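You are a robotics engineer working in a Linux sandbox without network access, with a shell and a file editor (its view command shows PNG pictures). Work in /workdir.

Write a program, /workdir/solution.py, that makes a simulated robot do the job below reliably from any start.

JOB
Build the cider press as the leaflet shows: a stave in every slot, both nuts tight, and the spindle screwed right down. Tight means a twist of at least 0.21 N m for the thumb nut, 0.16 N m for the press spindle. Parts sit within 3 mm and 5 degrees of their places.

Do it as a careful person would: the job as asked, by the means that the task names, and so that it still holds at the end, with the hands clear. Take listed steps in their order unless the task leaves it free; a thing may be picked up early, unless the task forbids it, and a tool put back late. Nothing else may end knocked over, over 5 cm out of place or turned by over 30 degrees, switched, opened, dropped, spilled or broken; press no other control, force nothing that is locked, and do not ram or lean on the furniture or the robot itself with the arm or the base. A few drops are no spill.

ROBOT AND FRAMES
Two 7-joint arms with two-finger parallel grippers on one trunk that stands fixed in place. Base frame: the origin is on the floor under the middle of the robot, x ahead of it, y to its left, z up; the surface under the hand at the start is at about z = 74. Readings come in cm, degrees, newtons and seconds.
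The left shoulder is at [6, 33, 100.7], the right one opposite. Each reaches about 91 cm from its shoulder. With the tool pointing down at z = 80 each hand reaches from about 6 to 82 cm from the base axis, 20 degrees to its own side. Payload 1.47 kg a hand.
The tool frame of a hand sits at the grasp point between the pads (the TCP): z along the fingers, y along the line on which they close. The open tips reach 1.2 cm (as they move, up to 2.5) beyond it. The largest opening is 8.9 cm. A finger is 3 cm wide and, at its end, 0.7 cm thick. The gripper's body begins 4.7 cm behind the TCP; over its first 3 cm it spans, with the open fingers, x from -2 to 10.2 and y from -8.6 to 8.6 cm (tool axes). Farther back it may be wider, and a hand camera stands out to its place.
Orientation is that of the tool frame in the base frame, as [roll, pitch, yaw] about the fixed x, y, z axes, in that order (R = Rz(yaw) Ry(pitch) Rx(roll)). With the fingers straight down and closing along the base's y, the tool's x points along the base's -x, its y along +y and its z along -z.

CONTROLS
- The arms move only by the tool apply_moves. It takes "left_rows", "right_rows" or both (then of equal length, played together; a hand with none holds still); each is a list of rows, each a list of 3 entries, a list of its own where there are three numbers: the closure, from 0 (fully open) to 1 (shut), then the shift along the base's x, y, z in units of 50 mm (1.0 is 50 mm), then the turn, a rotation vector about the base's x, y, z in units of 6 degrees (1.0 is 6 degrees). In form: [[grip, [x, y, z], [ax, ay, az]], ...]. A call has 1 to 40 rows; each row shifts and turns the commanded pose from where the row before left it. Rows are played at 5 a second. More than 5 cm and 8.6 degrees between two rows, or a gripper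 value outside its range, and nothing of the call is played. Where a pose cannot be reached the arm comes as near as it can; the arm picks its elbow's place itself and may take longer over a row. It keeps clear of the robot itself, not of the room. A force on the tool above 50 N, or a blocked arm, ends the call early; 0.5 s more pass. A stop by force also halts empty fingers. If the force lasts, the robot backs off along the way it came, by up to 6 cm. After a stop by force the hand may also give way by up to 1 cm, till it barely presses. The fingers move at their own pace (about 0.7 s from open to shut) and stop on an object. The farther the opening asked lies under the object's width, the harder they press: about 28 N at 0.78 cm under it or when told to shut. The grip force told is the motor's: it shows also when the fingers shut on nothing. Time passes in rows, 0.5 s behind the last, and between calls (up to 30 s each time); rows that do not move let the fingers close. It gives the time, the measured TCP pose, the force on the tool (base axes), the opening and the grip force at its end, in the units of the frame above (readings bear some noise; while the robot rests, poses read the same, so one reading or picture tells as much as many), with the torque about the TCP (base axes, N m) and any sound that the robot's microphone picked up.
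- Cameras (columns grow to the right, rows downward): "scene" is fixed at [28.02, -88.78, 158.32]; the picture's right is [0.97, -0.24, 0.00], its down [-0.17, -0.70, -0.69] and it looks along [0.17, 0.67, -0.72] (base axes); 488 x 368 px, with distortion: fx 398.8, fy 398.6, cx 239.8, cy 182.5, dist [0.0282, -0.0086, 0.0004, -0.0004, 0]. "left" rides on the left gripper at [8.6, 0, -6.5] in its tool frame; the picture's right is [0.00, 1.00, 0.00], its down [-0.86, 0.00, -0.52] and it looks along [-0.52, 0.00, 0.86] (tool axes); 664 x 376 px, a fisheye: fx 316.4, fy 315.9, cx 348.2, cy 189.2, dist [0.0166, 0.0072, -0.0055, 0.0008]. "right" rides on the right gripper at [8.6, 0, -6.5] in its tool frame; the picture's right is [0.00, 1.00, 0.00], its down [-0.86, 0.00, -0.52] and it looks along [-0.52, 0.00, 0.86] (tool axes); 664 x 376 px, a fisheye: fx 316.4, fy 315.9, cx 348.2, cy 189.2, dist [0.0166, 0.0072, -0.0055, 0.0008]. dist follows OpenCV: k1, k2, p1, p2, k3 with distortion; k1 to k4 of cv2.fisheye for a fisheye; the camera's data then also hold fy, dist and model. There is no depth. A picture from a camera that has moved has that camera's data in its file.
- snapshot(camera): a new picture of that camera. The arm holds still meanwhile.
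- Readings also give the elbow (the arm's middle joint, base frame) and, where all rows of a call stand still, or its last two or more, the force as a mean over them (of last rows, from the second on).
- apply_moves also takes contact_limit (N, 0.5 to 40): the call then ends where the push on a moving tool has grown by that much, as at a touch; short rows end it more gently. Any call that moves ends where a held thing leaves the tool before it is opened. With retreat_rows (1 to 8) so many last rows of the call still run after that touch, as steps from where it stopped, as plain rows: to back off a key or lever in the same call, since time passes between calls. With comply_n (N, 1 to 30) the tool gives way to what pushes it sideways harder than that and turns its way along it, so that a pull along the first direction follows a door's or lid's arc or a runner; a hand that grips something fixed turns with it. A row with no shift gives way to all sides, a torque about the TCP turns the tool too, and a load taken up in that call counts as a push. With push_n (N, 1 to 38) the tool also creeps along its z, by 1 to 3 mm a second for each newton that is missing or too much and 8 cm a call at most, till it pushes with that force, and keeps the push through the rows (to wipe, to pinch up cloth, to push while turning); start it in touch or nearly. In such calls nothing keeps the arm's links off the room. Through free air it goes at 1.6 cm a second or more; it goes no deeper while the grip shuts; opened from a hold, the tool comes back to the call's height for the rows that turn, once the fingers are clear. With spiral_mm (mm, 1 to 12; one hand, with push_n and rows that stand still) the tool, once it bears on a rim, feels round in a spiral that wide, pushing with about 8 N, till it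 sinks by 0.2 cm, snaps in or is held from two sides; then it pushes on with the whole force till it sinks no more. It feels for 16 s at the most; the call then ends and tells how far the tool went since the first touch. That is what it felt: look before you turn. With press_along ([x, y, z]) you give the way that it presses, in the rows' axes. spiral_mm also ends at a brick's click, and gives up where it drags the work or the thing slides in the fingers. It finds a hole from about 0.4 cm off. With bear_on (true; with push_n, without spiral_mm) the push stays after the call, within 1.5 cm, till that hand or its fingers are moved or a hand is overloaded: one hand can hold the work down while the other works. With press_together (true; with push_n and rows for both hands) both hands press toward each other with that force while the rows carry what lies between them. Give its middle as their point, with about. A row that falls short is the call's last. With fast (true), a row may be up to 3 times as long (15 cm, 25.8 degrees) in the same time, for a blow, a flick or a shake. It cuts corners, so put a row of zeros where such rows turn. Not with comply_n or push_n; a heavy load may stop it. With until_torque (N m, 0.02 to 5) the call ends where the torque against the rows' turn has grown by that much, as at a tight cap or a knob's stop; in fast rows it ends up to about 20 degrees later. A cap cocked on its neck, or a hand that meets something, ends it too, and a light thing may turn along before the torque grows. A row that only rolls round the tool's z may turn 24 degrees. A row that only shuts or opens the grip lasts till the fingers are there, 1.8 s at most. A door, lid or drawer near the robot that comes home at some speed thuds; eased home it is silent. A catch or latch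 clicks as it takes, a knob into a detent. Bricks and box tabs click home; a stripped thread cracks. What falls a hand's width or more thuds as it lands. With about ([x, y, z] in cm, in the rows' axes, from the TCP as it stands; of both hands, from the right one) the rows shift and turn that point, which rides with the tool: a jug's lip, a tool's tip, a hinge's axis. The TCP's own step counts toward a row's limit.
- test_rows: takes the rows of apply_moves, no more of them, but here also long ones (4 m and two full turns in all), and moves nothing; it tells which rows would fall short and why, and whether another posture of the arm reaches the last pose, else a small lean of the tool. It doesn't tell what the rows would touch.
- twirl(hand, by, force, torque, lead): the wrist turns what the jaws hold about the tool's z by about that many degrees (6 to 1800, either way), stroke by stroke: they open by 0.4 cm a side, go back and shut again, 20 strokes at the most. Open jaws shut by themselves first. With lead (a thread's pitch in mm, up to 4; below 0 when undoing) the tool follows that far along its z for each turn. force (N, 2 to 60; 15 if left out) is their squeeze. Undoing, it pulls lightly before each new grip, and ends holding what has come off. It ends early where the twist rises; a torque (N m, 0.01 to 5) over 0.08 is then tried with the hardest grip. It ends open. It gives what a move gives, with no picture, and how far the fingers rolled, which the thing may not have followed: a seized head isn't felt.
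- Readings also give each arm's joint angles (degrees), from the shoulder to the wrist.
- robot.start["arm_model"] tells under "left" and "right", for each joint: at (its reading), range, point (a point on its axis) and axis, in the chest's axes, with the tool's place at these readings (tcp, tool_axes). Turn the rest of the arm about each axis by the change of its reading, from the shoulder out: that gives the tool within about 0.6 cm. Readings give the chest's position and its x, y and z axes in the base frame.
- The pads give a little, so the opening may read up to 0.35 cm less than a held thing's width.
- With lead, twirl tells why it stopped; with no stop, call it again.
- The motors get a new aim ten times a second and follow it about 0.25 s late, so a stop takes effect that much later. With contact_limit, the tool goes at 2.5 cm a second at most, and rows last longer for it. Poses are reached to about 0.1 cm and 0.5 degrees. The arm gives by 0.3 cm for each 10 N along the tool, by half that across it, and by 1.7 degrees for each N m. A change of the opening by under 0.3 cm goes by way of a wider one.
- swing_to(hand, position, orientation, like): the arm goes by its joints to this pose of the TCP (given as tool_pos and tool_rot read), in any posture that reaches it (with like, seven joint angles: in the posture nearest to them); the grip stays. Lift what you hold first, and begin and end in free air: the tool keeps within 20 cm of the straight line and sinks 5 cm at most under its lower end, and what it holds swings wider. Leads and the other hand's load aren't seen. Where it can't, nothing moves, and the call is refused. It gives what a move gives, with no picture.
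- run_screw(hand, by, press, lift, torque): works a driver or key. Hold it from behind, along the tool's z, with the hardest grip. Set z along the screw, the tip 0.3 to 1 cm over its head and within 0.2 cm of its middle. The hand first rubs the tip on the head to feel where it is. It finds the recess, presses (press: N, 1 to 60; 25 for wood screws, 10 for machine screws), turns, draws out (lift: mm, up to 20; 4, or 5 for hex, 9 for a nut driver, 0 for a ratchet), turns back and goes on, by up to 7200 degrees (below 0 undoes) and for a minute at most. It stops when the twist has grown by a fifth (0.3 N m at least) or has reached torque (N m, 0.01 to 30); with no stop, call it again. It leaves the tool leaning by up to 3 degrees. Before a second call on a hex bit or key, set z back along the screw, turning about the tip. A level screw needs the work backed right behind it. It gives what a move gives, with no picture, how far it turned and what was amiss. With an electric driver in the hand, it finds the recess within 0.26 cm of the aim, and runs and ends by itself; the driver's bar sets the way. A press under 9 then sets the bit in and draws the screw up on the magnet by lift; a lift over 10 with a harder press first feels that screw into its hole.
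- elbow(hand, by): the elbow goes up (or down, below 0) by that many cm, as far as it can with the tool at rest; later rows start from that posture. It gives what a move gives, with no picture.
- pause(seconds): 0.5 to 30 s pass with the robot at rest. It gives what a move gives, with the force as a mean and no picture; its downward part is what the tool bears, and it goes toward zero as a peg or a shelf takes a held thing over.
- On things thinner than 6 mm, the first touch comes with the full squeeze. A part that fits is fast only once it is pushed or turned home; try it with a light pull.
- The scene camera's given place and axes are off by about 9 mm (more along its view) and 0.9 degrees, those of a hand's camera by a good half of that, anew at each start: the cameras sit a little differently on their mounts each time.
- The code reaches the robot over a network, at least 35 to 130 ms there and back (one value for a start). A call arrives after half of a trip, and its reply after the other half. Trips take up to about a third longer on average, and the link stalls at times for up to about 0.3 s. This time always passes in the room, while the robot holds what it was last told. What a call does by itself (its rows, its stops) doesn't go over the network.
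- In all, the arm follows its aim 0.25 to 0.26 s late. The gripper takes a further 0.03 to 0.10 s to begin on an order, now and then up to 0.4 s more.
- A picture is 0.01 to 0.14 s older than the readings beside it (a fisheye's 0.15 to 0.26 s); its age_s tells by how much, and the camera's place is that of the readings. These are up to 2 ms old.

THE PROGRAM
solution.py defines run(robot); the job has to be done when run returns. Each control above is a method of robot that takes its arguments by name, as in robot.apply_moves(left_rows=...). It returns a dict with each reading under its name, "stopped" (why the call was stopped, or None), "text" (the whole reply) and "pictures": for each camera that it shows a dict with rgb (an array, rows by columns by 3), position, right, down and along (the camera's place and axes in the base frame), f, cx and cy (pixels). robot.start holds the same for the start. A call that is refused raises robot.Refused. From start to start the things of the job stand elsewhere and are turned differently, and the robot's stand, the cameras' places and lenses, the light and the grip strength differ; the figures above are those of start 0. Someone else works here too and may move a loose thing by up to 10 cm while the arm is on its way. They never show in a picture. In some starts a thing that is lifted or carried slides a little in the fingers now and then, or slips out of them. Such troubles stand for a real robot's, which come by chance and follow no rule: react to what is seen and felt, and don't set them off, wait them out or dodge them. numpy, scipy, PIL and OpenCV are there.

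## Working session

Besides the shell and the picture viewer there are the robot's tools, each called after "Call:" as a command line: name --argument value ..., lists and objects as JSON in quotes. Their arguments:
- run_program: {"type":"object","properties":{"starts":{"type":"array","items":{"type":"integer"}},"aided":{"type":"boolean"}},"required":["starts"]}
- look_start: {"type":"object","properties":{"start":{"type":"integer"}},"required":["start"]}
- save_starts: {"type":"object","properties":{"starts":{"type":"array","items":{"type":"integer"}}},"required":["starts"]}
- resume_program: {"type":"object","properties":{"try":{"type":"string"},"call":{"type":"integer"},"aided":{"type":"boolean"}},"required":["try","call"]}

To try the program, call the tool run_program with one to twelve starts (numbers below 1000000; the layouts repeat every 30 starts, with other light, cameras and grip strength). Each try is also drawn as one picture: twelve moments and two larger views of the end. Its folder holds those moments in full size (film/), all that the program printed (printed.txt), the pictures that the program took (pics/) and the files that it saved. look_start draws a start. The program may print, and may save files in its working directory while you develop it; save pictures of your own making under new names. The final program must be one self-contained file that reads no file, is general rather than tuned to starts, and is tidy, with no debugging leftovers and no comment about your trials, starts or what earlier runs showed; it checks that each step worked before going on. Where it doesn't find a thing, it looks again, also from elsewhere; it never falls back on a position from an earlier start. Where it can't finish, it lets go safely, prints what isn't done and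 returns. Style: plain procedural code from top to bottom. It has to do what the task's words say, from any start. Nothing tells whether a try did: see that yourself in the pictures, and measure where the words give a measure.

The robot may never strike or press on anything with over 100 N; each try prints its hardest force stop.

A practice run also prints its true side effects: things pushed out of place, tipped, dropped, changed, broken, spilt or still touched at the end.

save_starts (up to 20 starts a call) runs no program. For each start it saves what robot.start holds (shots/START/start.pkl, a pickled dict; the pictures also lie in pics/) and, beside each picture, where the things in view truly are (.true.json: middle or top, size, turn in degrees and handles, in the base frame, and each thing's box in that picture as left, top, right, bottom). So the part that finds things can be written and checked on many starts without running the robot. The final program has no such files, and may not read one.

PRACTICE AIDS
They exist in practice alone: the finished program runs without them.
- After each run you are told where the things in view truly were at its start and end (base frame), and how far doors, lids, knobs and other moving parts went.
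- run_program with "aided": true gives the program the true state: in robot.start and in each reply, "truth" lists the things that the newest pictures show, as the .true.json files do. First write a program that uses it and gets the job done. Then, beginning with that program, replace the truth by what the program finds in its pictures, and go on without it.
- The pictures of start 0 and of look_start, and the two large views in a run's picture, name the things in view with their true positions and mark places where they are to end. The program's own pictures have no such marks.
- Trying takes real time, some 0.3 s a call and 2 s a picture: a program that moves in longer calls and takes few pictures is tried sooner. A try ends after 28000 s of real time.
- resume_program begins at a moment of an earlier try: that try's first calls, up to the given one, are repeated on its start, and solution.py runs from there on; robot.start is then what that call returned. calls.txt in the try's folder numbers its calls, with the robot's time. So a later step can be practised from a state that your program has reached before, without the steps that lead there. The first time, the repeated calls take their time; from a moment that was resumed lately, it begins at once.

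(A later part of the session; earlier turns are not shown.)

```bash
cd /workdir && grep -v "picture\|candidate\|sight\|grip error\|hunt sc\|stopped $\|ease" runs/023_start1/log.txt | cut -c1-190 | sed -n '/GAVE UP/,$p' | sed 's/locate \([a-z]*\) \[.*\] \[/locate \1 [/' | tr -s ' '
```

```text
[676 1802s] GAVE UP the thrust block is not in its place after many tries
[676 1802s] PLAN stave left 0.9 1.0 1.6 lead 1.8 leans [0, 0] [64.51 4.99 77. 0. 0. 90.07]
[687 1828s] gripped 0.98 27.7 [0.1, -0.3, 0.1]
[695 1844s] slide -0.01 [0.1, 0.6, 0.2] [-0.02, -0.03, -0.02]
[698 1847s] check stave 0.78 [-0.08 0.05 0. 0. 0. 0.35]
[698 1847s] PLAN stave left 1.8 1.0 1.6 lead 1.8 leans [0, 0] [ 63.71 1.99 77. -0. -0. -119.93]
[706 1863s] gripped 0.98 28.0 [0.5, 0.1, 1.2]
[708 1869s] DEV DROP at [ 54.12 -4.74 92.17 178.98 -17.39 -0.34] 9 14
[709 1870s] MISHAP the stave has slipped out of the fingers
[726 1894s] locate stave [51.82 -6.17 78.69] tilt 0.7
[726 1894s] truth stave [51.8, -6.1, 78.8] off [-0.02 0.07 0.11] tilt 0
[726 1894s] PLAN stave left 3.6 1.0 1.6 lead 1.8 leans [1, 0] [ 63.71 1.99 77. -0. -0. -119.93]
[732 1917s] gripped 0.99 28.3 [-0.7, -0.1, 0.7]
[742 1938s] slide -0.12 [0.1, 1.2, 1.0] [0.11, -0.08, -0.04]
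[745 1941s] check stave 0.75 [-0.07 -0. 0. 0. 0. 0.03]
[745 1941s] PLAN stave left 1.4 1.0 1.6 lead 1.8 leans [0, 0] [ 63.7 7.99 77. 0. 0. 120.07]
[754 1958s] gripped 1.0 28.0 [0.5, 0.8, -0.2]
[756 1963s] DEV DROP at [ 58.48 10.35 91.66 172.68 -50.82 -0. ] 10 15
[757 1964s] MISHAP the stave has slipped out of the fingers
[774 1989s] locate stave [58.77 13.24 78.9 ] tilt 86.5
[774 1989s] truth stave [58.8, 13.2, 79.0] off [ 0.03 -0.04 0.1 ] tilt 88
[774 1989s] PLAN stave left 11.2 2.36 1.6 lead 0.0 leans [28, 62] [ 52. 16. 74. 0. 0. 120.]
[775 1999s] MISHAP there is no clear way for the left hand
[792 2025s] locate stave [58.79 13.2 78.94] tilt 88.3
[792 2025s] truth stave [58.8, 13.2, 79.0] off [ 0.01 -0. 0.06] tilt 88
[792 2025s] PLAN stave left 8.3 2.36 1.6 lead 0.0 leans [60, 33] [ 58. 22. 74. 0. 0. 120.]
[798 2058s] gripped 2.37 27.8 [-0.3, -0.5, 0.0]
[808 2077s] slide 0.05 [0.2, 0.5, -0.2] [0.01, -0.02, -0.01]
[811 2081s] check stave 1.0 [ 0.01 -0.13 0. 0. 0. 0.47]
[811 2081s] PLAN stave left 1.5 1.0 1.6 lead 1.8 leans [0, 0] [ 63.7 7.99 77. 0. 0. 120.07]
[820 2096s] gripped 1.0 27.9 [0.8, -0.3, -0.2]
[822 2100s] DEV DROP at [ 51.22 14.11 90.13 179.84 7.54 -0.16] 4 9
[823 2102s] MISHAP the stave has slipped out of the fingers
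[840 2125s] locate stave [51.11 18.78 78.74] tilt 0.4
[840 2125s] truth stave [51.1, 18.7, 78.8] off [-0.01 -0.08 0.06] tilt 0
[840 2125s] PLAN stave left 1.8 1.0 1.6 lead 1.8 leans [0, 0] [ 63.7 7.99 77. 0. 0. 120.07]
[846 2150s] gripped 1.0 26.9 [-0.5, 0.0, 0.4]
[856 2170s] slide -0.04 [0.6, -1.3, 0.7] [-0.04, -0.05, 0.02]
[859 2174s] check stave 0.53 [ 0.02 -0.02 0. 0. 0. 0.15]
[859 2174s] PLAN stave left 1.5 1.0 1.6 lead 1.8 leans [0, 0] [ 61.51 -0.21 77. -0. -0. -149.93]
[862 2180s] MISHAP the left hand fell short of its aim
[882 2212s] locate stave [ 54.87 -13.5 79.73] tilt 0.5
[882 2212s] truth stave [54.9, -13.5, 79.8] off [ 0.03 -0. 0.07] tilt 0
[882 2212s] PLAN stave right 4.5 1.0 1.6 lead 1.8 leans [0, 0] [ 61.51 -0.21 77. -0. -0. -149.93]
[888 2236s] gripped 0.99 27.4 [-0.2, -0.2, 0.3]
[897 2257s] slide -0.08 [-1.3, 0.1, -0.4] [0.01, 0.15, -0.01]
[900 2260s] check stave 0.81 [-0.08 0.03 0. 0. 0. 0.37]
[900 2260s] PLAN stave left 1.8 1.0 1.6 lead 1.8 leans [0, 0] [ 61.5 10.18 77. 0. 0. 150.07]
[911 2284s] gripped 1.01 27.5 [0.2, 0.0, -0.1]
[913 2289s] DEV DROP at [ 65.57 18.28 87.91 -179.89 -2.04 -0.31] 5 10
[914 2290s] MISHAP the stave has slipped out of the fingers
[932 2315s] locate stave [64.53 17.17 74.71] tilt 85.8
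[932 2315s] truth stave [64.5, 17.2, 74.8] off [-0.03 0.03 0.09] tilt 86
[932 2315s] PLAN stave left 1.5 1.0 1.6 lead 1.8 leans [0, 0] [ 61.5 10.18 77. 0. 0. 150.07]
[940 2344s] gripped 0.99 27.6 [0.4, -0.1, 0.5]
[942 2348s] DEV DROP at [ 50.45 14.31 90.09 -179.08 -17.09 -0.14] 4 9
[943 2350s] MISHAP the stave has slipped out of the fingers
[961 2374s] locate stave [45.66 14.04 74.36] tilt 88.4
[961 2374s] truth stave [45.7, 14.0, 74.5] off [ 0.04 -0.04 0.14] tilt 90
[961 2374s] PLAN stave left 1.5 1.0 1.6 lead 1.8 leans [0, 0] [ 61.5 10.18 77. 0. 0. 150.07]
[969 2404s] gripped 1.03 27.8 [0.9, -0.2, 0.3]
[971 2407s] DEV DROP at [ 46.03 15.02 88.32 -178.77 -20.37 0.33] 3 8
[972 2409s] MISHAP the stave has slipped out of the fingers
[990 2433s] locate stave [40.15 15.82 74.4 ] tilt 89.8
[990 2433s] truth stave [40.2, 15.8, 74.5] off [ 0.05 -0.02 0.1 ] tilt 90
[990 2433s] PLAN stave left 1.5 1.0 1.6 lead 1.8 leans [0, 0] [ 61.5 10.18 77. 0. 0. 150.07]
[998 2462s] gripped 1.01 27.7 [-0.8, 0.1, -0.2]
[1008 2482s] slide 0.01 [-1.0, 0.8, 0.9] [0.02, 0.01, 0.02]
[1011 2486s] check stave 0.75 [-0.02 0. 0. 0. 0. 0.26]
[1011 2486s] PLAN stave left 5.3 1.0 1.6 lead 1.8 leans [36, 36] [ 58.51 -1.02 77. -0. -0. -179.93]
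[1020 2503s] gripped 1.01 27.8 [0.0, -0.3, 0.3]
[1030 2524s] slide -0.01 [-0.7, 0.3, 0.6] [0.03, -0.04, 0.02]
[1033 2527s] check stave 0.61 [0.08 0.02 0. 0. 0. 0.76]
[1033 2527s] PLAN stave left 6.9 2.36 1.6 lead 0.0 leans [49, 45] [ 58. 22. 74. 0. 0. 180.]
[1040 2544s] gripped 2.4 27.6 [0.7, 0.9, -0.1]
[1049 2560s] slide 0.01 [0.1, 0.4, 1.1] [0.0, 0.01, -0.01]
[1052 2563s] check stave 1.0 [-0.08 0.09 0. 0. 0. -0.06]
[1052 2563s] PLAN stave left 6.9 2.36 1.6 lead 0.0 leans [47, 45] [ 52. 16. 74. 0. 0. -60.]
[1059 2580s] gripped 2.44 28.1 [-0.4, 0.3, 0.1]
[1069 2597s] slide 0.07 [0.0, 0.4, 0.8] [0.05, 0.0, 0.01]
[1072 2600s] check stave 1.0 [-0.07 0.26 0. 0. 0. 0.11]
[1090 2624s] locate stave [51.98 16.09 78.76] tilt 0.4
[1090 2624s] truth stave [52.0, 16.1, 78.8] off [0.02 0.01 0.04] tilt 180
[1090 2624s] PLAN stave left 5.0 1.0 1.6 lead 1.8 leans [36, 36] [ 58.5 10.98 77. -0. -0. -179.93]
[1096 2648s] gripped 0.99 28.2 [-0.1, 0.4, -0.2]
[1104 2667s] slide -0.07 [-0.1, 0.1, 0.1] [-0.02, 0.02, 0.02]
[1107 2670s] check stave 0.64 [ 0.01 -0.02 0. 0. 0. -0.65]
[1107 2670s] PLAN stave left 5.6 2.36 1.6 lead 0.0 leans [36, 54] [ 52. 16. 74. 0. 0. 120.]
[1114 2691s] gripped 2.4 28.0 [0.4, -0.2, 0.3]
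[1123 2708s] slide 0.05 [0.2, 0.1, 0.2] [0.01, 0.0, 0.01]
[1126 2712s] check stave 0.75 [-0.01 0.13 0. 0. 0. 0.05]
[1126 2712s] PLAN stave right 2.1 1.0 1.6 lead 1.8 leans [0, 0] [ 55.51 -0.21 77. 0. 0. -29.93]
[1137 2735s] gripped 1.01 27.9 [0.5, 0.3, 1.3]
[1139 2740s] DEV DROP at [ 54.63 -5.67 96.11 -74.2 -163.96 0.49] 4 9
[1140 2741s] MISHAP the stave has slipped out of the fingers
[1157 2767s] locate stave [55.54 -6.72 77.11] tilt 57.9
[1157 2767s] truth stave [55.5, -6.7, 77.2] off [-0.04 0.02 0.09] tilt 58
[1157 2767s] PLAN stave right 8.2 2.36 1.6 lead 0.0 leans [23, 23] [ 68.71 -15.85 74.7 -2.47 73.34 124.33]
[1163 2797s] gripped 2.41 27.9 [-1.1, 0.6, 0.5]
[1171 2812s] slide -0.16 [0.1, 0.2, 0.2] [0.0, -0.01, -0.03]
[1174 2816s] check stave 0.16 [ 0.06 -0.08 0. -0. -0. 0.3 ]
[1192 2841s] locate stave [ 71.65 -12.09 74.52] tilt 89.2
[1192 2841s] truth stave [71.6, -12.1, 74.5] off [-0.05 -0.01 -0.02] tilt 90
[1192 2841s] PLAN stave right 5.5 2.36 1.6 lead 0.0 leans [35, 54] [64. -6. 74. 0. 0. 20.]
[1198 2865s] gripped 2.43 28.1 [0.8, 0.2, 1.1]
[1208 2885s] slide 0.03 [0.4, 0.0, 0.7] [0.0, -0.04, 0.01]
[1211 2888s] check stave 1.0 [-0.01 0.32 0. 0. 0. -0.19]
[1229 2913s] locate stave [64.05 -5.97 78.77] tilt 0.1
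[1229 2913s] truth stave [64.0, -6.0, 78.8] off [-0.05 -0.03 0.03] tilt 180
[1229 2913s] PLAN stave right 5.2 1.0 1.6 lead 1.8 leans [10, 10] [ 55.51 -0.21 77. 0. 0. -29.93]
[1235 2939s] gripped 0.97 27.7 [-0.4, 0.0, -0.1]
[1243 2960s] slide -0.05 [-0.6, 0.2, 0.2] [-0.02, 0.02, 0.02]
[1246 2963s] check stave 0.88 [0.11 0.05 0. 0. 0. 0.97]
[1246 2963s] PLAN stave right 2.7 1.0 1.6 lead 1.8 leans [10, 10] [ 55.5 10.18 77. -0. -0. -149.93]
[1255 2979s] gripped 1.02 28.1 [0.3, 0.3, -0.5]
[1263 2999s] slide 0.01 [-0.9, -0.8, 1.0] [-0.04, 0.0, -0.01]
[1266 3003s] check stave 0.94 [-0.04 0. 0. 0. 0. -0.16]
[1266 3003s] PLAN stave right 1.5 1.0 1.6 lead 1.8 leans [0, 0] [ 53.31 1.98 77. 0. 0. -59.93]
[1275 3018s] gripped 1.0 28.3 [0.1, 0.5, 0.3]
[1284 3037s] slide 0.04 [0.1, 0.4, 0.7] [0.03, -0.01, 0.0]
[1287 3041s] check stave 0.84 [-0.06 -0. 0. 0. 0. 0.46]
[1287 3041s] PLAN stave left 2.8 1.0 1.6 lead 1.8 leans [10, 10] [ 53.31 7.98 77. -0. -0. -119.93]
[1298 3064s] gripped 0.99 28.2 [0.3, 1.0, 0.1]
[1308 3083s] slide 1.48 [-2.0, -0.9, -0.5] [-0.16, 0.13, 0.0]
[1309 3086s] pushed 0.07 [0.1, -1.4, -0.1] None
[1310 3088s] slide -0.01 [0.0, -0.9, 0.5] [-0.08, 0.04, 0.03]
[1313 3091s] check stave 0.72 [-0.09 -0.04 0. 0. 0. 1.13]
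[1313 3091s] PLAN stave left 3.1 2.36 1.6 lead 0.0 leans [33, 33] [ 58. 22. 74. 0. 0. 140.]
[1321 3107s] gripped 2.39 28.4 [0.3, 0.0, -0.4]
[1331 3120s] slide 0.03 [0.1, 0.6, 0.2] [-0.02, 0.01, 0.01]
[1334 3123s] check stave 0.75 [ 0.01 -0.14 0. 0. 0. 0.41]
[1334 3123s] PLAN stave left 2.0 1.0 1.6 lead 1.8 leans [10, 10] [52.51 4.98 77. 0. 0. 90.07]
[1343 3140s] gripped 1.01 27.7 [0.6, 0.0, -0.4]
[1351 3158s] slide -0.03 [-0.1, 1.1, 0.2] [0.13, 0.02, 0.01]
[1354 3162s] check stave 0.66 [0.01 0.07 0. 0. 0. 0.02]
[1354 3162s] PLAN hoop left 0.6 1.81 1.6 lead 1.05 leans [0, 0] [ 58.51 4.98 85.55 0. 0. 150.07]
[1362 3177s] gripped 1.69 28.3 [-0.1, 0.2, -0.7]
[1364 3182s] DEV DROP at [ 69.79 23.52 92.58 -178.74 20.52 -0.17] 7 12
[1365 3184s] MISHAP the hoop has slipped out of the fingers
[1382 3208s] locate hoop [69.7 19.86 74.9 ] tilt 0.6
[1382 3208s] truth hoop [69.7, 19.8, 75.0] off [-0. -0.06 0.1 ] tilt 0
[1382 3208s] PLAN hoop left 0.9 1.81 1.6 lead 1.05 leans [10, 10] [ 58.51 4.98 85.55 0. 0. 150.07]
[1388 3234s] gripped 1.88 27.2 [-1.7, -0.1, 1.7]
[1395 3249s] slide -0.16 [0.2, 0.0, -2.3] [0.12, -0.08, 0.0]
[1398 3252s] check hoop 0.66 [-0.07 -0.02 0. 0. 0. -0. ]
```

```bash
cd /workdir && ls -la src dev runs && cat src/05_dev.txt src/10_head.py src/20_shapes.py src/25_motion.py
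```

```text
dev:
total 136
drwxr-xr-x 3 agent agent 4096 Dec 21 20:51 .
drwxr-xr-x 9 agent agent 4096 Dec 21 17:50 ..
-rw-r--r-- 1 agent agent 1635 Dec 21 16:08 base0.py
-rw-r--r-- 1 agent agent 4148 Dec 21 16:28 base1.py
-rw-r--r-- 1 agent agent 4391 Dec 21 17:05 base2.py
-rw-r--r-- 1 agent agent  532 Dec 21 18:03 build.py
-rw-r--r-- 1 agent agent  449 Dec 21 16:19 cal0.pkl
-rw-r--r-- 1 agent agent 2508 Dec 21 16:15 cal0.py
-rw-r--r-- 1 agent agent  319 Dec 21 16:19 cal1.py
-rw-r--r-- 1 agent agent  449 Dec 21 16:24 cal2.pkl
-rw-r--r-- 1 agent agent 1166 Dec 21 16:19 cal2.py
-rw-r--r-- 1 agent agent 1532 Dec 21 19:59 drop1.py
-rw-r--r-- 1 agent agent 1330 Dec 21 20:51 drop2.py
-rw-r--r-- 1 agent agent 4328 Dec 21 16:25 fit0.py
-rw-r--r-- 1 agent agent 2639 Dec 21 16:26 fit1.py
-rw-r--r-- 1 agent agent 1531 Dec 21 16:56 fit2.py
-rw-r--r-- 1 agent agent 2379 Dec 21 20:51 harness.py
-rw-r--r-- 1 agent agent 1778 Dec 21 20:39 hunt_test.py
-rw-r--r-- 1 agent agent 2698 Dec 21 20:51 lib.py
-rw-r--r-- 1 agent agent 1664 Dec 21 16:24 meas0.py
-rw-r--r-- 1 agent agent 3313 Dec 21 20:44 mock.py
-rw-r--r-- 1 agent agent  602 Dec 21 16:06 mont.py
-rw-r--r-- 1 agent agent  977 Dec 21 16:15 orth30.py
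-rw-r--r-- 1 agent agent  216 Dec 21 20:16 sheet.py
-rw-r--r-- 1 agent agent  590 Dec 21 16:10 show.py
-rw-r--r-- 1 agent agent  945 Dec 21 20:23 slide_test.py
drwxr-xr-x 2 agent agent 4096 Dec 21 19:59 src_021
-rw-r--r-- 1 agent agent 1856 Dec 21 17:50 survey0.py
-rw-r--r-- 1 agent agent 1417 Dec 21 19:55 t1.py
-rw-r--r-- 1 agent agent 2756 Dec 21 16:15 vis0.py
-rw-r--r-- 1 agent agent  293 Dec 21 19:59 with.py

runs:
total 132
drwxr-xr-x 33 agent agent 4096 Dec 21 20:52 .
drwxr-xr-x  9 agent agent 4096 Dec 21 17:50 ..
drwxr-xr-x  3 agent agent 4096 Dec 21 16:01 002_start1
drwxr-xr-x  4 agent agent 4096 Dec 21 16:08 004_start0
drwxr-xr-x  4 agent agent 4096 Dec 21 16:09 005_start0
drwxr-xr-x  4 agent agent 4096 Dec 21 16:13 006_start0
drwxr-xr-x  4 agent agent 4096 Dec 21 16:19 007_start0
drwxr-xr-x  4 agent agent 4096 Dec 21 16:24 008_start0
drwxr-xr-x  4 agent agent 4096 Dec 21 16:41 009_start0
drwxr-xr-x  4 agent agent 4096 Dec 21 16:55 010_start0
drwxr-xr-x  4 agent agent 4096 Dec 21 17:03 011_start0
drwxr-xr-x  4 agent agent 4096 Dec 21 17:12 012_start0
drwxr-xr-x  4 agent agent 4096 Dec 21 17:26 013_start0
drwxr-xr-x  4 agent agent 4096 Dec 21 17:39 014_start0
drwxr-xr-x  4 agent agent 4096 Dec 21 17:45 015_start0
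drwxr-xr-x  4 agent agent 4096 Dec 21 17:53 016_start20
drwxr-xr-x  4 agent agent 4096 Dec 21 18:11 017_start0
drwxr-xr-x  4 agent agent 4096 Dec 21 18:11 017_start29
drwxr-xr-x  4 agent agent 4096 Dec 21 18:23 018_start10
drwxr-xr-x  4 agent agent 4096 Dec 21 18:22 018_start11
drwxr-xr-x  4 agent agent 4096 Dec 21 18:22 018_start19
drwxr-xr-x  4 agent agent 4096 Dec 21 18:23 018_start2
drwxr-xr-x  4 agent agent 4096 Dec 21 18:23 018_start20
drwxr-xr-x  4 agent agent 4096 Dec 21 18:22 018_start22
drwxr-xr-x  4 agent agent 4096 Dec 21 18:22 018_start28
drwxr-xr-x  4 agent agent 4096 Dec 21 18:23 018_start8
drwxr-xr-x  4 agent agent 4096 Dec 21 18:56 019_start0
drwxr-xr-x  4 agent agent 4096 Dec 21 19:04 020_start0
drwxr-xr-x  4 agent agent 4096 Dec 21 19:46 021_start0
drwxr-xr-x  4 agent agent 4096 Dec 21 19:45 021_start1
drwxr-xr-x  4 agent agent 4096 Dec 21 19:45 021_start2
drwxr-xr-x  4 agent agent 4096 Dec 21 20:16 022_start1
drwxr-xr-x  4 agent agent 4096 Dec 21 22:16 023_start1

src:
total 96
drwxr-xr-x 2 agent agent  4096 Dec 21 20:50 .
drwxr-xr-x 9 agent agent  4096 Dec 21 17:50 ..
-rw-r--r-- 1 agent agent  2289 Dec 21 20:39 05_dev.txt
-rw-r--r-- 1 agent agent  2685 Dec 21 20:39 10_head.py
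-rw-r--r-- 1 agent agent  9121 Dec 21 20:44 20_shapes.py
-rw-r--r-- 1 agent agent  9634 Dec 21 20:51 25_motion.py
-rw-r--r-- 1 agent agent 12156 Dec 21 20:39 30_vision.py
-rw-r--r-- 1 agent agent  5034 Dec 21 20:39 35_hunt.py
-rw-r--r-- 1 agent agent  6284 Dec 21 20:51 40_survey.py
-rw-r--r-- 1 agent agent  9039 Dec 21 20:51 50_plan.py
-rw-r--r-- 1 agent agent 11629 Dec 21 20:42 60_handle.py
-rw-r--r-- 1 agent agent  3570 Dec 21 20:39 90_run.py

import pickle, os
np.set_printoptions(precision=2, suppress=True, linewidth=250, legacy='1.25')
_views = []
def dev_note(*words):
    with open('log.txt', 'a') as f:
        print('[%d %.0fs]' % (state.get('calls', 0), state['now'].get('time_s', 0)), *words, file=f)
def dev_six(pose):
    return np.r_[pose[:3, 3], rotvec(pose)]
def dev_world():
    def plain(t):
        return {k: ([i for i, o in enumerate(state['things']) if o is v][0]) if k == 'rack' else v for k, v in t.items() if k != 'model'}
    return dict(things=[plain(t) for t in state['things']], mount=dict(state['mount']), tone=state.get('table tone'),
                held={h: [i for i, o in enumerate(state['things']) if o is p][0] for h, p in state['held'].items()},
                closure=dict(state['closure']), out=set(state['out']), table=state['table'])
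def dev_keep(view):
    _views.append(1)
    pickle.dump(dict(view, mount=dict(state['mount']), world=dev_world(), truth=state['now'].get('truth')), open('v%03d.pkl' % len(_views), 'wb'))
    dev_note('picture', len(_views))
def dev_truth(part, expected):
    T = [t for t in state['now'].get('truth') or [] if part['kind'].split()[0] in t['name']]
    if T:
        m = apply(expected, [0, 0, {'thrust block': 1.6}.get(part['kind'], part['model']['edges'][:, 0, 2].max() / 2)])
        t = min(T, key=lambda t: np.linalg.norm(np.array(t['centre']) - m))
        dev_note('   truth', part['kind'], t['centre'], 'off', (np.array(t['centre']) - m), 'tilt', t.get('tilt'))
def dev_side_view():
    hand = list(state['out'])[0]
    set_fingers(hand, 0)
    centre = apply(state['base']['pose'], [0, 0, 12.5])
    heights, points = height_map(2.), np.concatenate(hand_points(0))
    for distance, pitch in itertools.product((18, 21, 24), (38, 30)):
        tool = pointing_down(0, pitch)
        tool = shift(*(centre - apply(tool @ CAMERA_MOUNT, [0, -.25 * distance, distance]))) @ tool
        dev_note('side', distance, pitch, spare_reach(hand, tool), lift_needed(heights, tool, points), wrist_roll(hand, tool))
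        if spare_reach(hand, tool) > 1 and lift_needed(heights, tool, points) < 0 and 15 < wrist_roll(hand, tool) < 345:
            with contextlib.suppress(Mishap):
                travel(hand, tool)
                look(hand)
            break
"""Builds the cider press of the leaflet with two arms and their hand cameras.

Lengths are in cm and angles in degrees. A pose is a 4 x 4 matrix in the base frame. A part's own frame
has its origin in the middle of its underside, with z along its upright axis.
"""
import contextlib
import functools
import itertools

import cv2
import numpy as np
from scipy import ndimage
from scipy.spatial.transform import Rotation

HANDS = {'left': 1, 'right': -1}
UP = np.array([0., 0., 1.])
TABLE = 74.
FULL_OPEN = 8.9
TRAVEL_MARGIN = 1.3

state = {}


class Trouble(Exception):
    """The work cannot go on; the text says what was seen or felt."""


class Mishap(Trouble):
    """A step did not work, but may be tried again."""


# ---------------------------------------------------------------- poses

def shift(x=0., y=0., z=0.):
    pose = np.eye(4)
    pose[:3, 3] = x, y, z
    return pose


def turn(x=0., y=0., z=0.):
    """The pose of a rotation vector."""
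    pose = np.eye(4)
    pose[:3, :3] = Rotation.from_rotvec([x, y, z], degrees=True).as_matrix()
    return pose


def nudge(six):
    return shift(*six[:3]) @ turn(*six[3:6])


def inv(pose):
    return np.linalg.inv(pose)


def apply(pose, points):
    return np.asarray(points) @ pose[:3, :3].T + pose[:3, 3]


def rotvec(pose):
    return Rotation.from_matrix(pose[:3, :3]).as_rotvec(degrees=True)


def angle_of(pose):
    return np.linalg.norm(rotvec(pose))


def heading(vector):
    return np.degrees(np.arctan2(vector[1], vector[0]))


def pointing_down(yaw, pitch=0.):
    """A tool orientation. At yaw 0 the camera is on the robot's side; a negative pitch raises it."""
    return turn(z=yaw) @ turn(y=-pitch) @ np.diag([-1., 1., -1., 1.])


def lean_and_yaw(tool):
    """Splits a tool orientation into a lean from the vertical (a rotation vector) and a yaw."""
    axis = np.cross(-UP, tool[:3, 2])
    size = np.linalg.norm(axis)
    lean = axis / max(size, 1e-9) * np.degrees(np.arctan2(size, -tool[2, 2]))
    return lean, heading((turn(*-lean) @ tool)[:, 1]) - 90


def shoulder(hand):
    return np.array([6., 33. * HANDS[hand], 100.7])


def wrist_roll(hand, tool):
    """The tool's yaw from the arm's direction, 0 to 360: about the last joint's angle plus 180."""
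    return HANDS[hand] * (lean_and_yaw(tool)[1] - heading(tool[:3, 3] - shoulder(hand))) % 360


def spare_reach(hand, tool):
    """How far the pose lies inside the arm's reach; negative if it is too far out or too close."""
    wrist = tool[:3, 3] - 24.7 * tool[:3, 2] - shoulder(hand)
    along = wrist @ tool[:3, 2]
    span = np.hypot(np.sqrt(max(wrist @ wrist - along ** 2, 0.)) - 7.6, along)
    return min(64.2 - span, span - 23.)


# ---------------------------------------------------------------- shapes

def disc(radius, low, high, bore=0., lobes=0., at=(0., 0.), bevel=(0., 0.)):
    """An upright cylinder, bevelled below and above. A solid of no height is only an outline, such as a hole's."""
    return dict(radius=radius, bore=bore, lobes=lobes, low=low, high=high, pose=shift(*at), bevel=bevel)


def block(half_x, half_y, low, high, at=(0., 0.), yaw=0.):
    return dict(half=np.array([half_x, half_y]), low=low, high=high, pose=turn(z=yaw) @ shift(*at), bevel=(0., 0.))


def rim(solid, radius, spacing):
    """Points round a solid's plan, and the outward normals there."""
    if 'half' in solid:
        points, normals = [], []
        for normal in np.array([[1., 0], [0, 1], [-1, 0], [0, -1]]):
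< truncated lines 273-331 >
...s, period, tint, spacing=.4, bulk=()):
    """period: the turn after which the thing looks the same (0 if it is round); bulk: solids with no clear edges."""
    edges = np.concatenate([edges_of(solid, spacing) for solid in solids])
    solids = [solid for solid in (*solids, *bulk) if solid['high'] > solid['low']]
    faces = []
    for solid in solids:
        ring = .6 * rim(solid, (solid.get('radius', 0) + solid.get('bore', 0)) / 1.2, 4 * spacing)[0]
        faces.append(apply(solid['pose'], ring + UP * solid['high']))
    widest = max(solids, key=lambda solid: solid.get('radius') or solid['half'].max())
    return dict(solids=solids, edges=edges, faces=np.concatenate(faces), period=period, tint=tint, spacing=spacing,
                clouds=[cloud(solid, 1.3) for solid in solids], middle=UP * (widest['low'] + widest['high']) / 2)


def upper_part(model, low):
    """The model with only those edges and outlines that lie above low."""
    return dict(model, edges=model['edges'][model['edges'][:, 0, 2] > low],
                solids=[solid for solid in model['solids'] if solid['high'] > low])


def middle_of(thing):
    return apply(thing['pose'], thing['model']['middle'])


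def upside_down(model):
    return shift(*model['middle']) @ turn(x=180) @ shift(*-model['middle'])


def occupied(points, things):
    """Which of the points lie inside one of the things."""
    return np.any([inside(solid, apply(inv(thing['pose']), points))
                   for thing in things for solid in thing['model']['solids']], 0)


def rack_shape(full):
    """A rack with a stave standing at each of the given places."""
    solids = [block(6.3, 4.8, 0, 2.42)]
    for at in RACK_PLACES:
        solids.append(block(1.18, .48, 2.42, 10.6, at) if at in full else block(1.3, .6, 2.42, 2.42, at))
    return shape(solids, 180 if len(full) in (0, 6) else 360, 'wood', .7)


def leaflet_shape():
    """It is found by the foot of its sloping sheet; as an obstacle it is a flight of steps."""
    foot = shape([dict(block(5., 21., -.1, 0), pose=turn(y=-61) @ shift(5.))], 120, 'white', 1.)
    steps = [block(13 - 1.2 * k, 21.3, 0, 4.45 * (k + 1), (13 + 1.2 * k, 0)) for k in range(6)]
    return dict(foot, edges=foot['edges'][foot['edges'][:, 0, 2] < 8], clouds=[cloud(step, 30.) for step in steps])


def fingertip(width):
    """How far the tips reach beyond the TCP at this opening."""
    return np.sqrt(5.5 ** 2 - (width / 2 - .9) ** 2) - 3


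def finger_solids(width):
    tip = fingertip(width)
    return [block(1.5, thick / 2, low, high, (0, side * (width + thick) / 2))
            for side in (-1, 1) for thick, low, high in ((.7, tip - 1, tip), (1.3, -2, tip - 1))]


def knuckle_solids(width):
    return [block(.8, .5, -6, -1.9 - .65 * step, (0, side * min(width / 2 + 1.8 + .95 * step, 8.1)))
            for side in (-1, 1) for step in range(4)]


HAND_BODY = [block(2.3, 5.2, -8.5, -4.7), block(3.7, 5.2, -15, -8.5), block(1.3, 1.7, -15, -8.5, (-4.3, 0)),
             block(4.4, 2., -10, -6., (6.8, 0)), disc(5.5, -28, -15)]
CAMERA_MOUNT = shift(8.6, 0, -6.5) @ turn(z=90) @ turn(x=-31.13)
DECK = 4.8
POST = 10.4
STUD_TOP = 18.6
RACK_PLACES = [(x, y) for y in (-2.9, 2.9) for x in (-4., 0., 4.)]
SLOTS = [block(.52, 1.22, DECK, DECK, (6, 0), 30 * k) for k in range(12)]
POSTS = [disc(radius, low, high, at=(0, side * POST))
         for side in (-1, 1) for radius, low, high in ((.8, 3, 15), (.39, 15, STUD_TOP))]
CASTING = [disc(8.5, 0, DECK - .05), block(1.9, 12., 0, 2.5), block(12.5, .8, 0, 3.5)]
CASTING += [block(10.5, 1., 0, 1.5, yaw=yaw) for yaw in (-37, 37)]
# Limits of log(red / green), log(green / blue) and log(green), each less the table's.
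TINTS = {
    'red': ((.4, -.3, -3), (3, .4, .3)),
    'wood': ((.17, -.02, -1.5), (.9, .9, .5)),
    'brown': ((.2, -.1, -2.5), (.9, .6, -.25)),
    'black': ((-.15, -.4, -4), (.35, .15, -.5)),
    'brass': ((.1, .25, -1.6), (.9, 3, .6)),
    'white': ((.05, -.25, -.5), (.35, .05, .7)),
}
SHAPES = {
    'deck': shape(SLOTS, 30, 'red', .5, CASTING[:1]),
    'base': shape(SLOTS + POSTS, 180, 'red', .5, CASTING),
    'leaflet': leaflet_shape(),
    'plate': shape([disc(5.21, 0, 1.43, bevel=(.18, 0)), disc(.78, 1.43, 6.1, bevel=(0, .07))], 0, 'wood'),
    'spacer': shape([disc(2.41, 0, 3.02, bore=.86, bevel=(.08, .04))], 0, 'brown', .3),
    'thrust block': shape([disc(1.86, 0, 2.71, bevel=(.06, .02))], 0, 'black', .3),
    'stave': shape([block(1.18, .48, 0, 9.6)], 180, 'wood', .22),
    'hoop': shape([disc(7.2, 0, 2.05, bore=5.6)], 0, 'red', .7),
    'beam': shape([block(12.2, 1.8, 0, 2.22), disc(1.6, 2.22, 2.6, bore=.74)]
                  + [disc(.455, 2.22, 2.22, at=(side * POST, 0)) for side in (-1, 1)], 180, 'wood', .6),
    'nut': shape([disc(1.48, 0, 1.6, bore=.39, bevel=(.17, .03))], 0, 'brass', .25),
    'spindle': shape([disc(.55, .2, 5.), disc(1.27, 5., 6.37), disc(2.45, 6.37, 7.7, lobes=.24, bevel=(.06, .05))],
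                     60, 'red', .3),
    'rack': rack_shape(RACK_PLACES),
    'arm base': shape([disc(9., 0, 38)], 0, 'white', 3.),
    'holder': shape([block(3.48, 3.48, 0, 4.62), block(.78, .78, 4.62, 4.62)], 90, 'wood', .6),
}

# What is seen of a part from above once it is in the press.
IN_PRESS = dict(SHAPES, stave=upper_part(SHAPES['stave'], 8.6), spindle=upper_part(SHAPES['spindle'], 6.4))

# ---------------------------------------------------------------- room to move

def height_map(margin, without=()):
    """The height of whatever stands on the table, grown by margin, in cells of a millimetre."""
    heights = np.full((1500, 2000), TABLE, np.float32)
    clouds = [apply(thing['pose'], points) for thing in state['things']
              if not any(thing is other for other in without) for points in thing['model']['clouds']]
    for points in sorted(clouds, key=lambda points: points[:, 2].max()):
        outline = cv2.convexHull(np.round(points[:, 1::-1] * 10 + [1000, 100]).astype(np.int32))
        top = float(points[:, 2].max() + margin)
        cv2.fillConvexPoly(heights, outline, top)
        cv2.polylines(heights, [outline], True, top, max(1, int(20 * margin)))
    return heights


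def map_cells(points):
    return tuple(np.clip(points[..., :2] * 10 + [100.5, 1000.5], 0, [1499, 1999]).astype(int).T)


def lift_needed(heights, pose, points):
    """How far points that ride with the pose must rise to be above the map; below 0 if they are."""
    points = apply(pose, points)
    return (heights[map_cells(points)] - points[:, 2]).max()


@functools.lru_cache(64)
def hand_points(*widths):
    """Points of the fingers and of the rest of the hand at these openings, in the tool frame."""
    fingers = [cloud(solid, .4) for width in widths for solid in finger_solids(width)]
    knuckles = [cloud(solid, 1.) for width in widths for solid in knuckle_solids(width)]
    return np.concatenate(fingers), np.concatenate(knuckles + [cloud(solid, 1.4) for solid in HAND_BODY])


def load_points(part):
    return apply(part['grip'], np.concatenate(part['model']['clouds']))


def forearm_points(hand, tool):
    """Points under the wrist and the forearm at their lowest, in the tool frame."""
    home = apply(inv(tool), shoulder(hand))
    wrist = np.r_[7.6 * home[:2] / np.hypot(*home[:2]), -24.7]
    elbow = (home + wrist) / 2 + tool[2, :3] * (np.sqrt(max(65 ** 2 - ((home - wrist) ** 2).sum(), 0)) / 2 - 5)
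    line = wrist + np.linspace(0, .7, 12)[:, None] * (elbow - wrist)
    under = [turn(z=yaw)[:3, 0] * out - UP * drop for yaw in range(0, 360, 60) for out, drop in ((2.5, 6), (5.5, 3))]
    return (line[:, None] + np.array(under) @ tool[:3, :3]).reshape(-1, 3)


def sweep(hand, start, end, roll):
    """Poses from start to end, turning the way that the wrist's range allows; roll is the wrist's at the start."""
    side = HANDS[hand]
    (lean, yaw), end_lean = lean_and_yaw(start), lean_and_yaw(end)[0]
    yaw += side * 360 * round((roll - side * (yaw - heading(start[:3, 3] - shoulder(hand)))) / 360)
    end_yaw = heading(end[:3, 3] - shoulder(hand)) + side * wrist_roll(hand, end)
    turning = np.hypot(end_yaw - yaw, np.linalg.norm(end_lean - lean))
    count = int(max(np.linalg.norm((end - start)[:3, 3]) / 1.3, turning / 4)) + 2
    return [shift(*(start + (end - start) * t)[:3, 3]) @ turn(*(lean + (end_lean - lean) * t))
            @ pointing_down(yaw + (end_yaw - yaw) * t) for t in np.linspace(0, 1, count)]


def sweeps(hand, start, end, roll):
    """The direct sweep, then some that bend aside over the table, and last one that leads by the middle."""
    direct = sweep(hand, start, end, roll)
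    yield direct
    bends = []
    for distance, yaw in itertools.product((8, 16, 26), range(0, 360, 30)):
        place = start[:3, 3] + distance * turn(z=yaw)[:3, 0]
        pose = direct[int(len(direct) * distance / (distance + np.linalg.norm(end[:3, 3] - place) + 1e-6))]
        swing = heading(place - shoulder(hand)) - heading(pose[:3, 3] - shoulder(hand))
        if on_table(place, 3.):
            bends.append(shift(*place[:2], pose[2, 3]) @ turn(z=swing) @ shift(*-pose[:3, 3]) @ pose)
    for bend in bends + [shift(48, 22 * HANDS[hand], 100) @ pointing_down(180)]:
        yield sweep(hand, start, bend, roll) + sweep(hand, bend, end, wrist_roll(hand, bend))[1:]


def on_table(place, margin):
    """Whether a place lies within the part of the table on which the things stood."""
    low, high = state['table']
    return (place[:2] > low + margin).all() and (place[:2] < high - margin).all()


def arch(hand, poses, heights, points):
    """The poses raised to the lowest arch that clears the map, or None if that is out of reach."""
    levels = [pose[2, 3] + max(lift_needed(heights, pose, np.r_[points, forearm_points(hand, pose)]), 0)
              for pose in poses]
    levels = ndimage.maximum_filter1d(levels, 5)
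    levels = np.minimum(np.maximum.accumulate(levels), np.maximum.accumulate(levels[::-1])[::-1])
    raised = [shift(z=level - pose[2, 3]) @ pose for level, pose in zip(levels, poses)]
    return raised if min(spare_reach(hand, pose) for pose in raised) > -.5 else None


def route(hand, target):
    """Poses that lead to the target, or to the lowest clear pose above it.

    A load is carried low, round things rather than over them where that is not much farther.
    """
    held, start = state['held'].get(hand), tool_pose(hand)
    points = np.concatenate([*hand_points(opening(hand)), *([load_points(held)] if held else [])])
    heights = np.maximum(height_map(TRAVEL_MARGIN, without=[held]), TABLE + 2)
    floor = min(start[2, 3], target[2, 3])
    least, best = np.inf, None
    for poses in sweeps(hand, start, target, state['now'][hand + '_joint angles'][6] + 180):
        poses = arch(hand, [shift(z=floor - pose[2, 3]) @ pose for pose in poses] if held else poses, heights, points)
        if poses:
            places = np.array(poses)[:, :3, 3]
            cost = np.linalg.norm(np.diff(places[:, :2], axis=0), axis=1) @ (places[1:, 2] - floor + 3)
            if cost < least:
                least, best = cost, poses
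            if not held:
                break
    if not best:
        raise Mishap('there is no clear way for the %s hand' % hand)
    end = shift(z=max(lift_needed(heights, target, np.r_[points, forearm_points(hand, target)]), 0)) @ target
    return best[:-1:2] + [best[-1], end]


# ---------------------------------------------------------------- moving

def call(name, **arguments):
    """Calls the robot, keeps its readings and follows what the hands hold."""
    try:
        reply = getattr(state['robot'], name)(**arguments)
    except state['robot'].Refused as refusal:
        raise Mishap('the robot refused: %s' % refusal)
    state['now'].update(reply)
    for hand, part in list(state['held'].items()):
        part['pose'] = tool_pose(hand) @ part['grip']
        if opening(hand) < .5:
            del state['held'][hand]
            raise Mishap('the %s has slipped out of the fingers' % part['kind'])
    return reply


def tool_pose(hand):
    pose = shift(*state['now'][hand + '_tool_pos'])
    pose[:3, :3] = Rotation.from_euler('xyz', state['now'][hand + '_tool_rot'], degrees=True).as_matrix()
    return pose


def opening(hand):
    return state['now'][hand + '_gripper_width']


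def still_rows(hand, count):
    return {hand + '_rows': [[state['closure'][hand], [0, 0, 0], [0, 0, 0]]] * count}


def set_fingers(hand, width):
    state['closure'][hand] = float(np.clip(1 - width / FULL_OPEN, 0, 1))
    call('apply_moves', **still_rows(hand, 3))


def move(hand, poses, step=1., rest=0, **options):
    """Takes the tool through the poses, step cm a row at most; gives the reason if it was stopped.

    Rows count from the commanded pose, which the tool meets only roughly. So that pose is kept track of, and
    pulled part of the way to each reading.
    """
    rows, last = [], state['aim'].pop(hand, tool_pose(hand))
    for pose in poses:
        way, angle = (pose - last)[:3, 3], rotvec(pose @ inv(last))
        count = int(max(np.linalg.norm(way) / step, np.linalg.norm(angle) / 8.2)) + 1
        rows += [[state['closure'][hand], list(way / count / 5), list(angle / count / 6)]] * count
        last = pose
    rows += still_rows(hand, rest)[hand + '_rows']
    for first in range(0, len(rows), 40):
        stopped = call('apply_moves', **{hand + '_rows': rows[first:first + 40]}, **options)['stopped']
        if stopped:
            dev_note('stopped', stopped[:300] if 'as was asked' not in stopped else '')  # DEV
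            return stopped
    error = inv(last) @ tool_pose(hand)
    if np.linalg.norm(error[:3, 3]) < .4:
        state['aim'][hand] = last @ nudge(.3 * np.r_[error[:3, 3], rotvec(error)])
    return None


def rise(hand, height, **options):
    return move(hand, [shift(z=height) @ state['aim'].get(hand, tool_pose(hand))], **options)


def feel(name, hand, **arguments):
    """A call in which the robot chooses the tool's way itself."""
    state['aim'].pop(hand, None)
    return call(name, **arguments, **(dict(hand=hand) if name == 'twirl' else still_rows(hand, 5)))


def travel(hand, target):
    poses, loaded = route(hand, target), hand in state['held']
    stopped = poses[0][2, 3] > tool_pose(hand)[2, 3] + .3 and move(hand, poses[:1], step=1. if loaded else 2.)
    stopped = stopped or move(hand, poses[1:-1], step=2.7) or move(hand, poses[-1:], step=2., rest=3)
    if stopped:
        raise Mishap('the %s hand was stopped on its way: %s' % (hand, stopped))
    error = inv(poses[-1]) @ tool_pose(hand)
    if np.linalg.norm(error[:3, 3]) > 1.5 or angle_of(error) > 5:
        raise Mishap('the %s hand fell short of its aim' % hand)


def park(hand):
    travel(hand, shift(26, 50 * HANDS[hand], 112) @ pointing_down(130 * HANDS[hand]))
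    state['out'].discard(hand)


def use(hand):
    """Clears the table of the other hand."""
    for other in state['out'] - {hand}:
        park(other)
    state['out'].add(hand)
```

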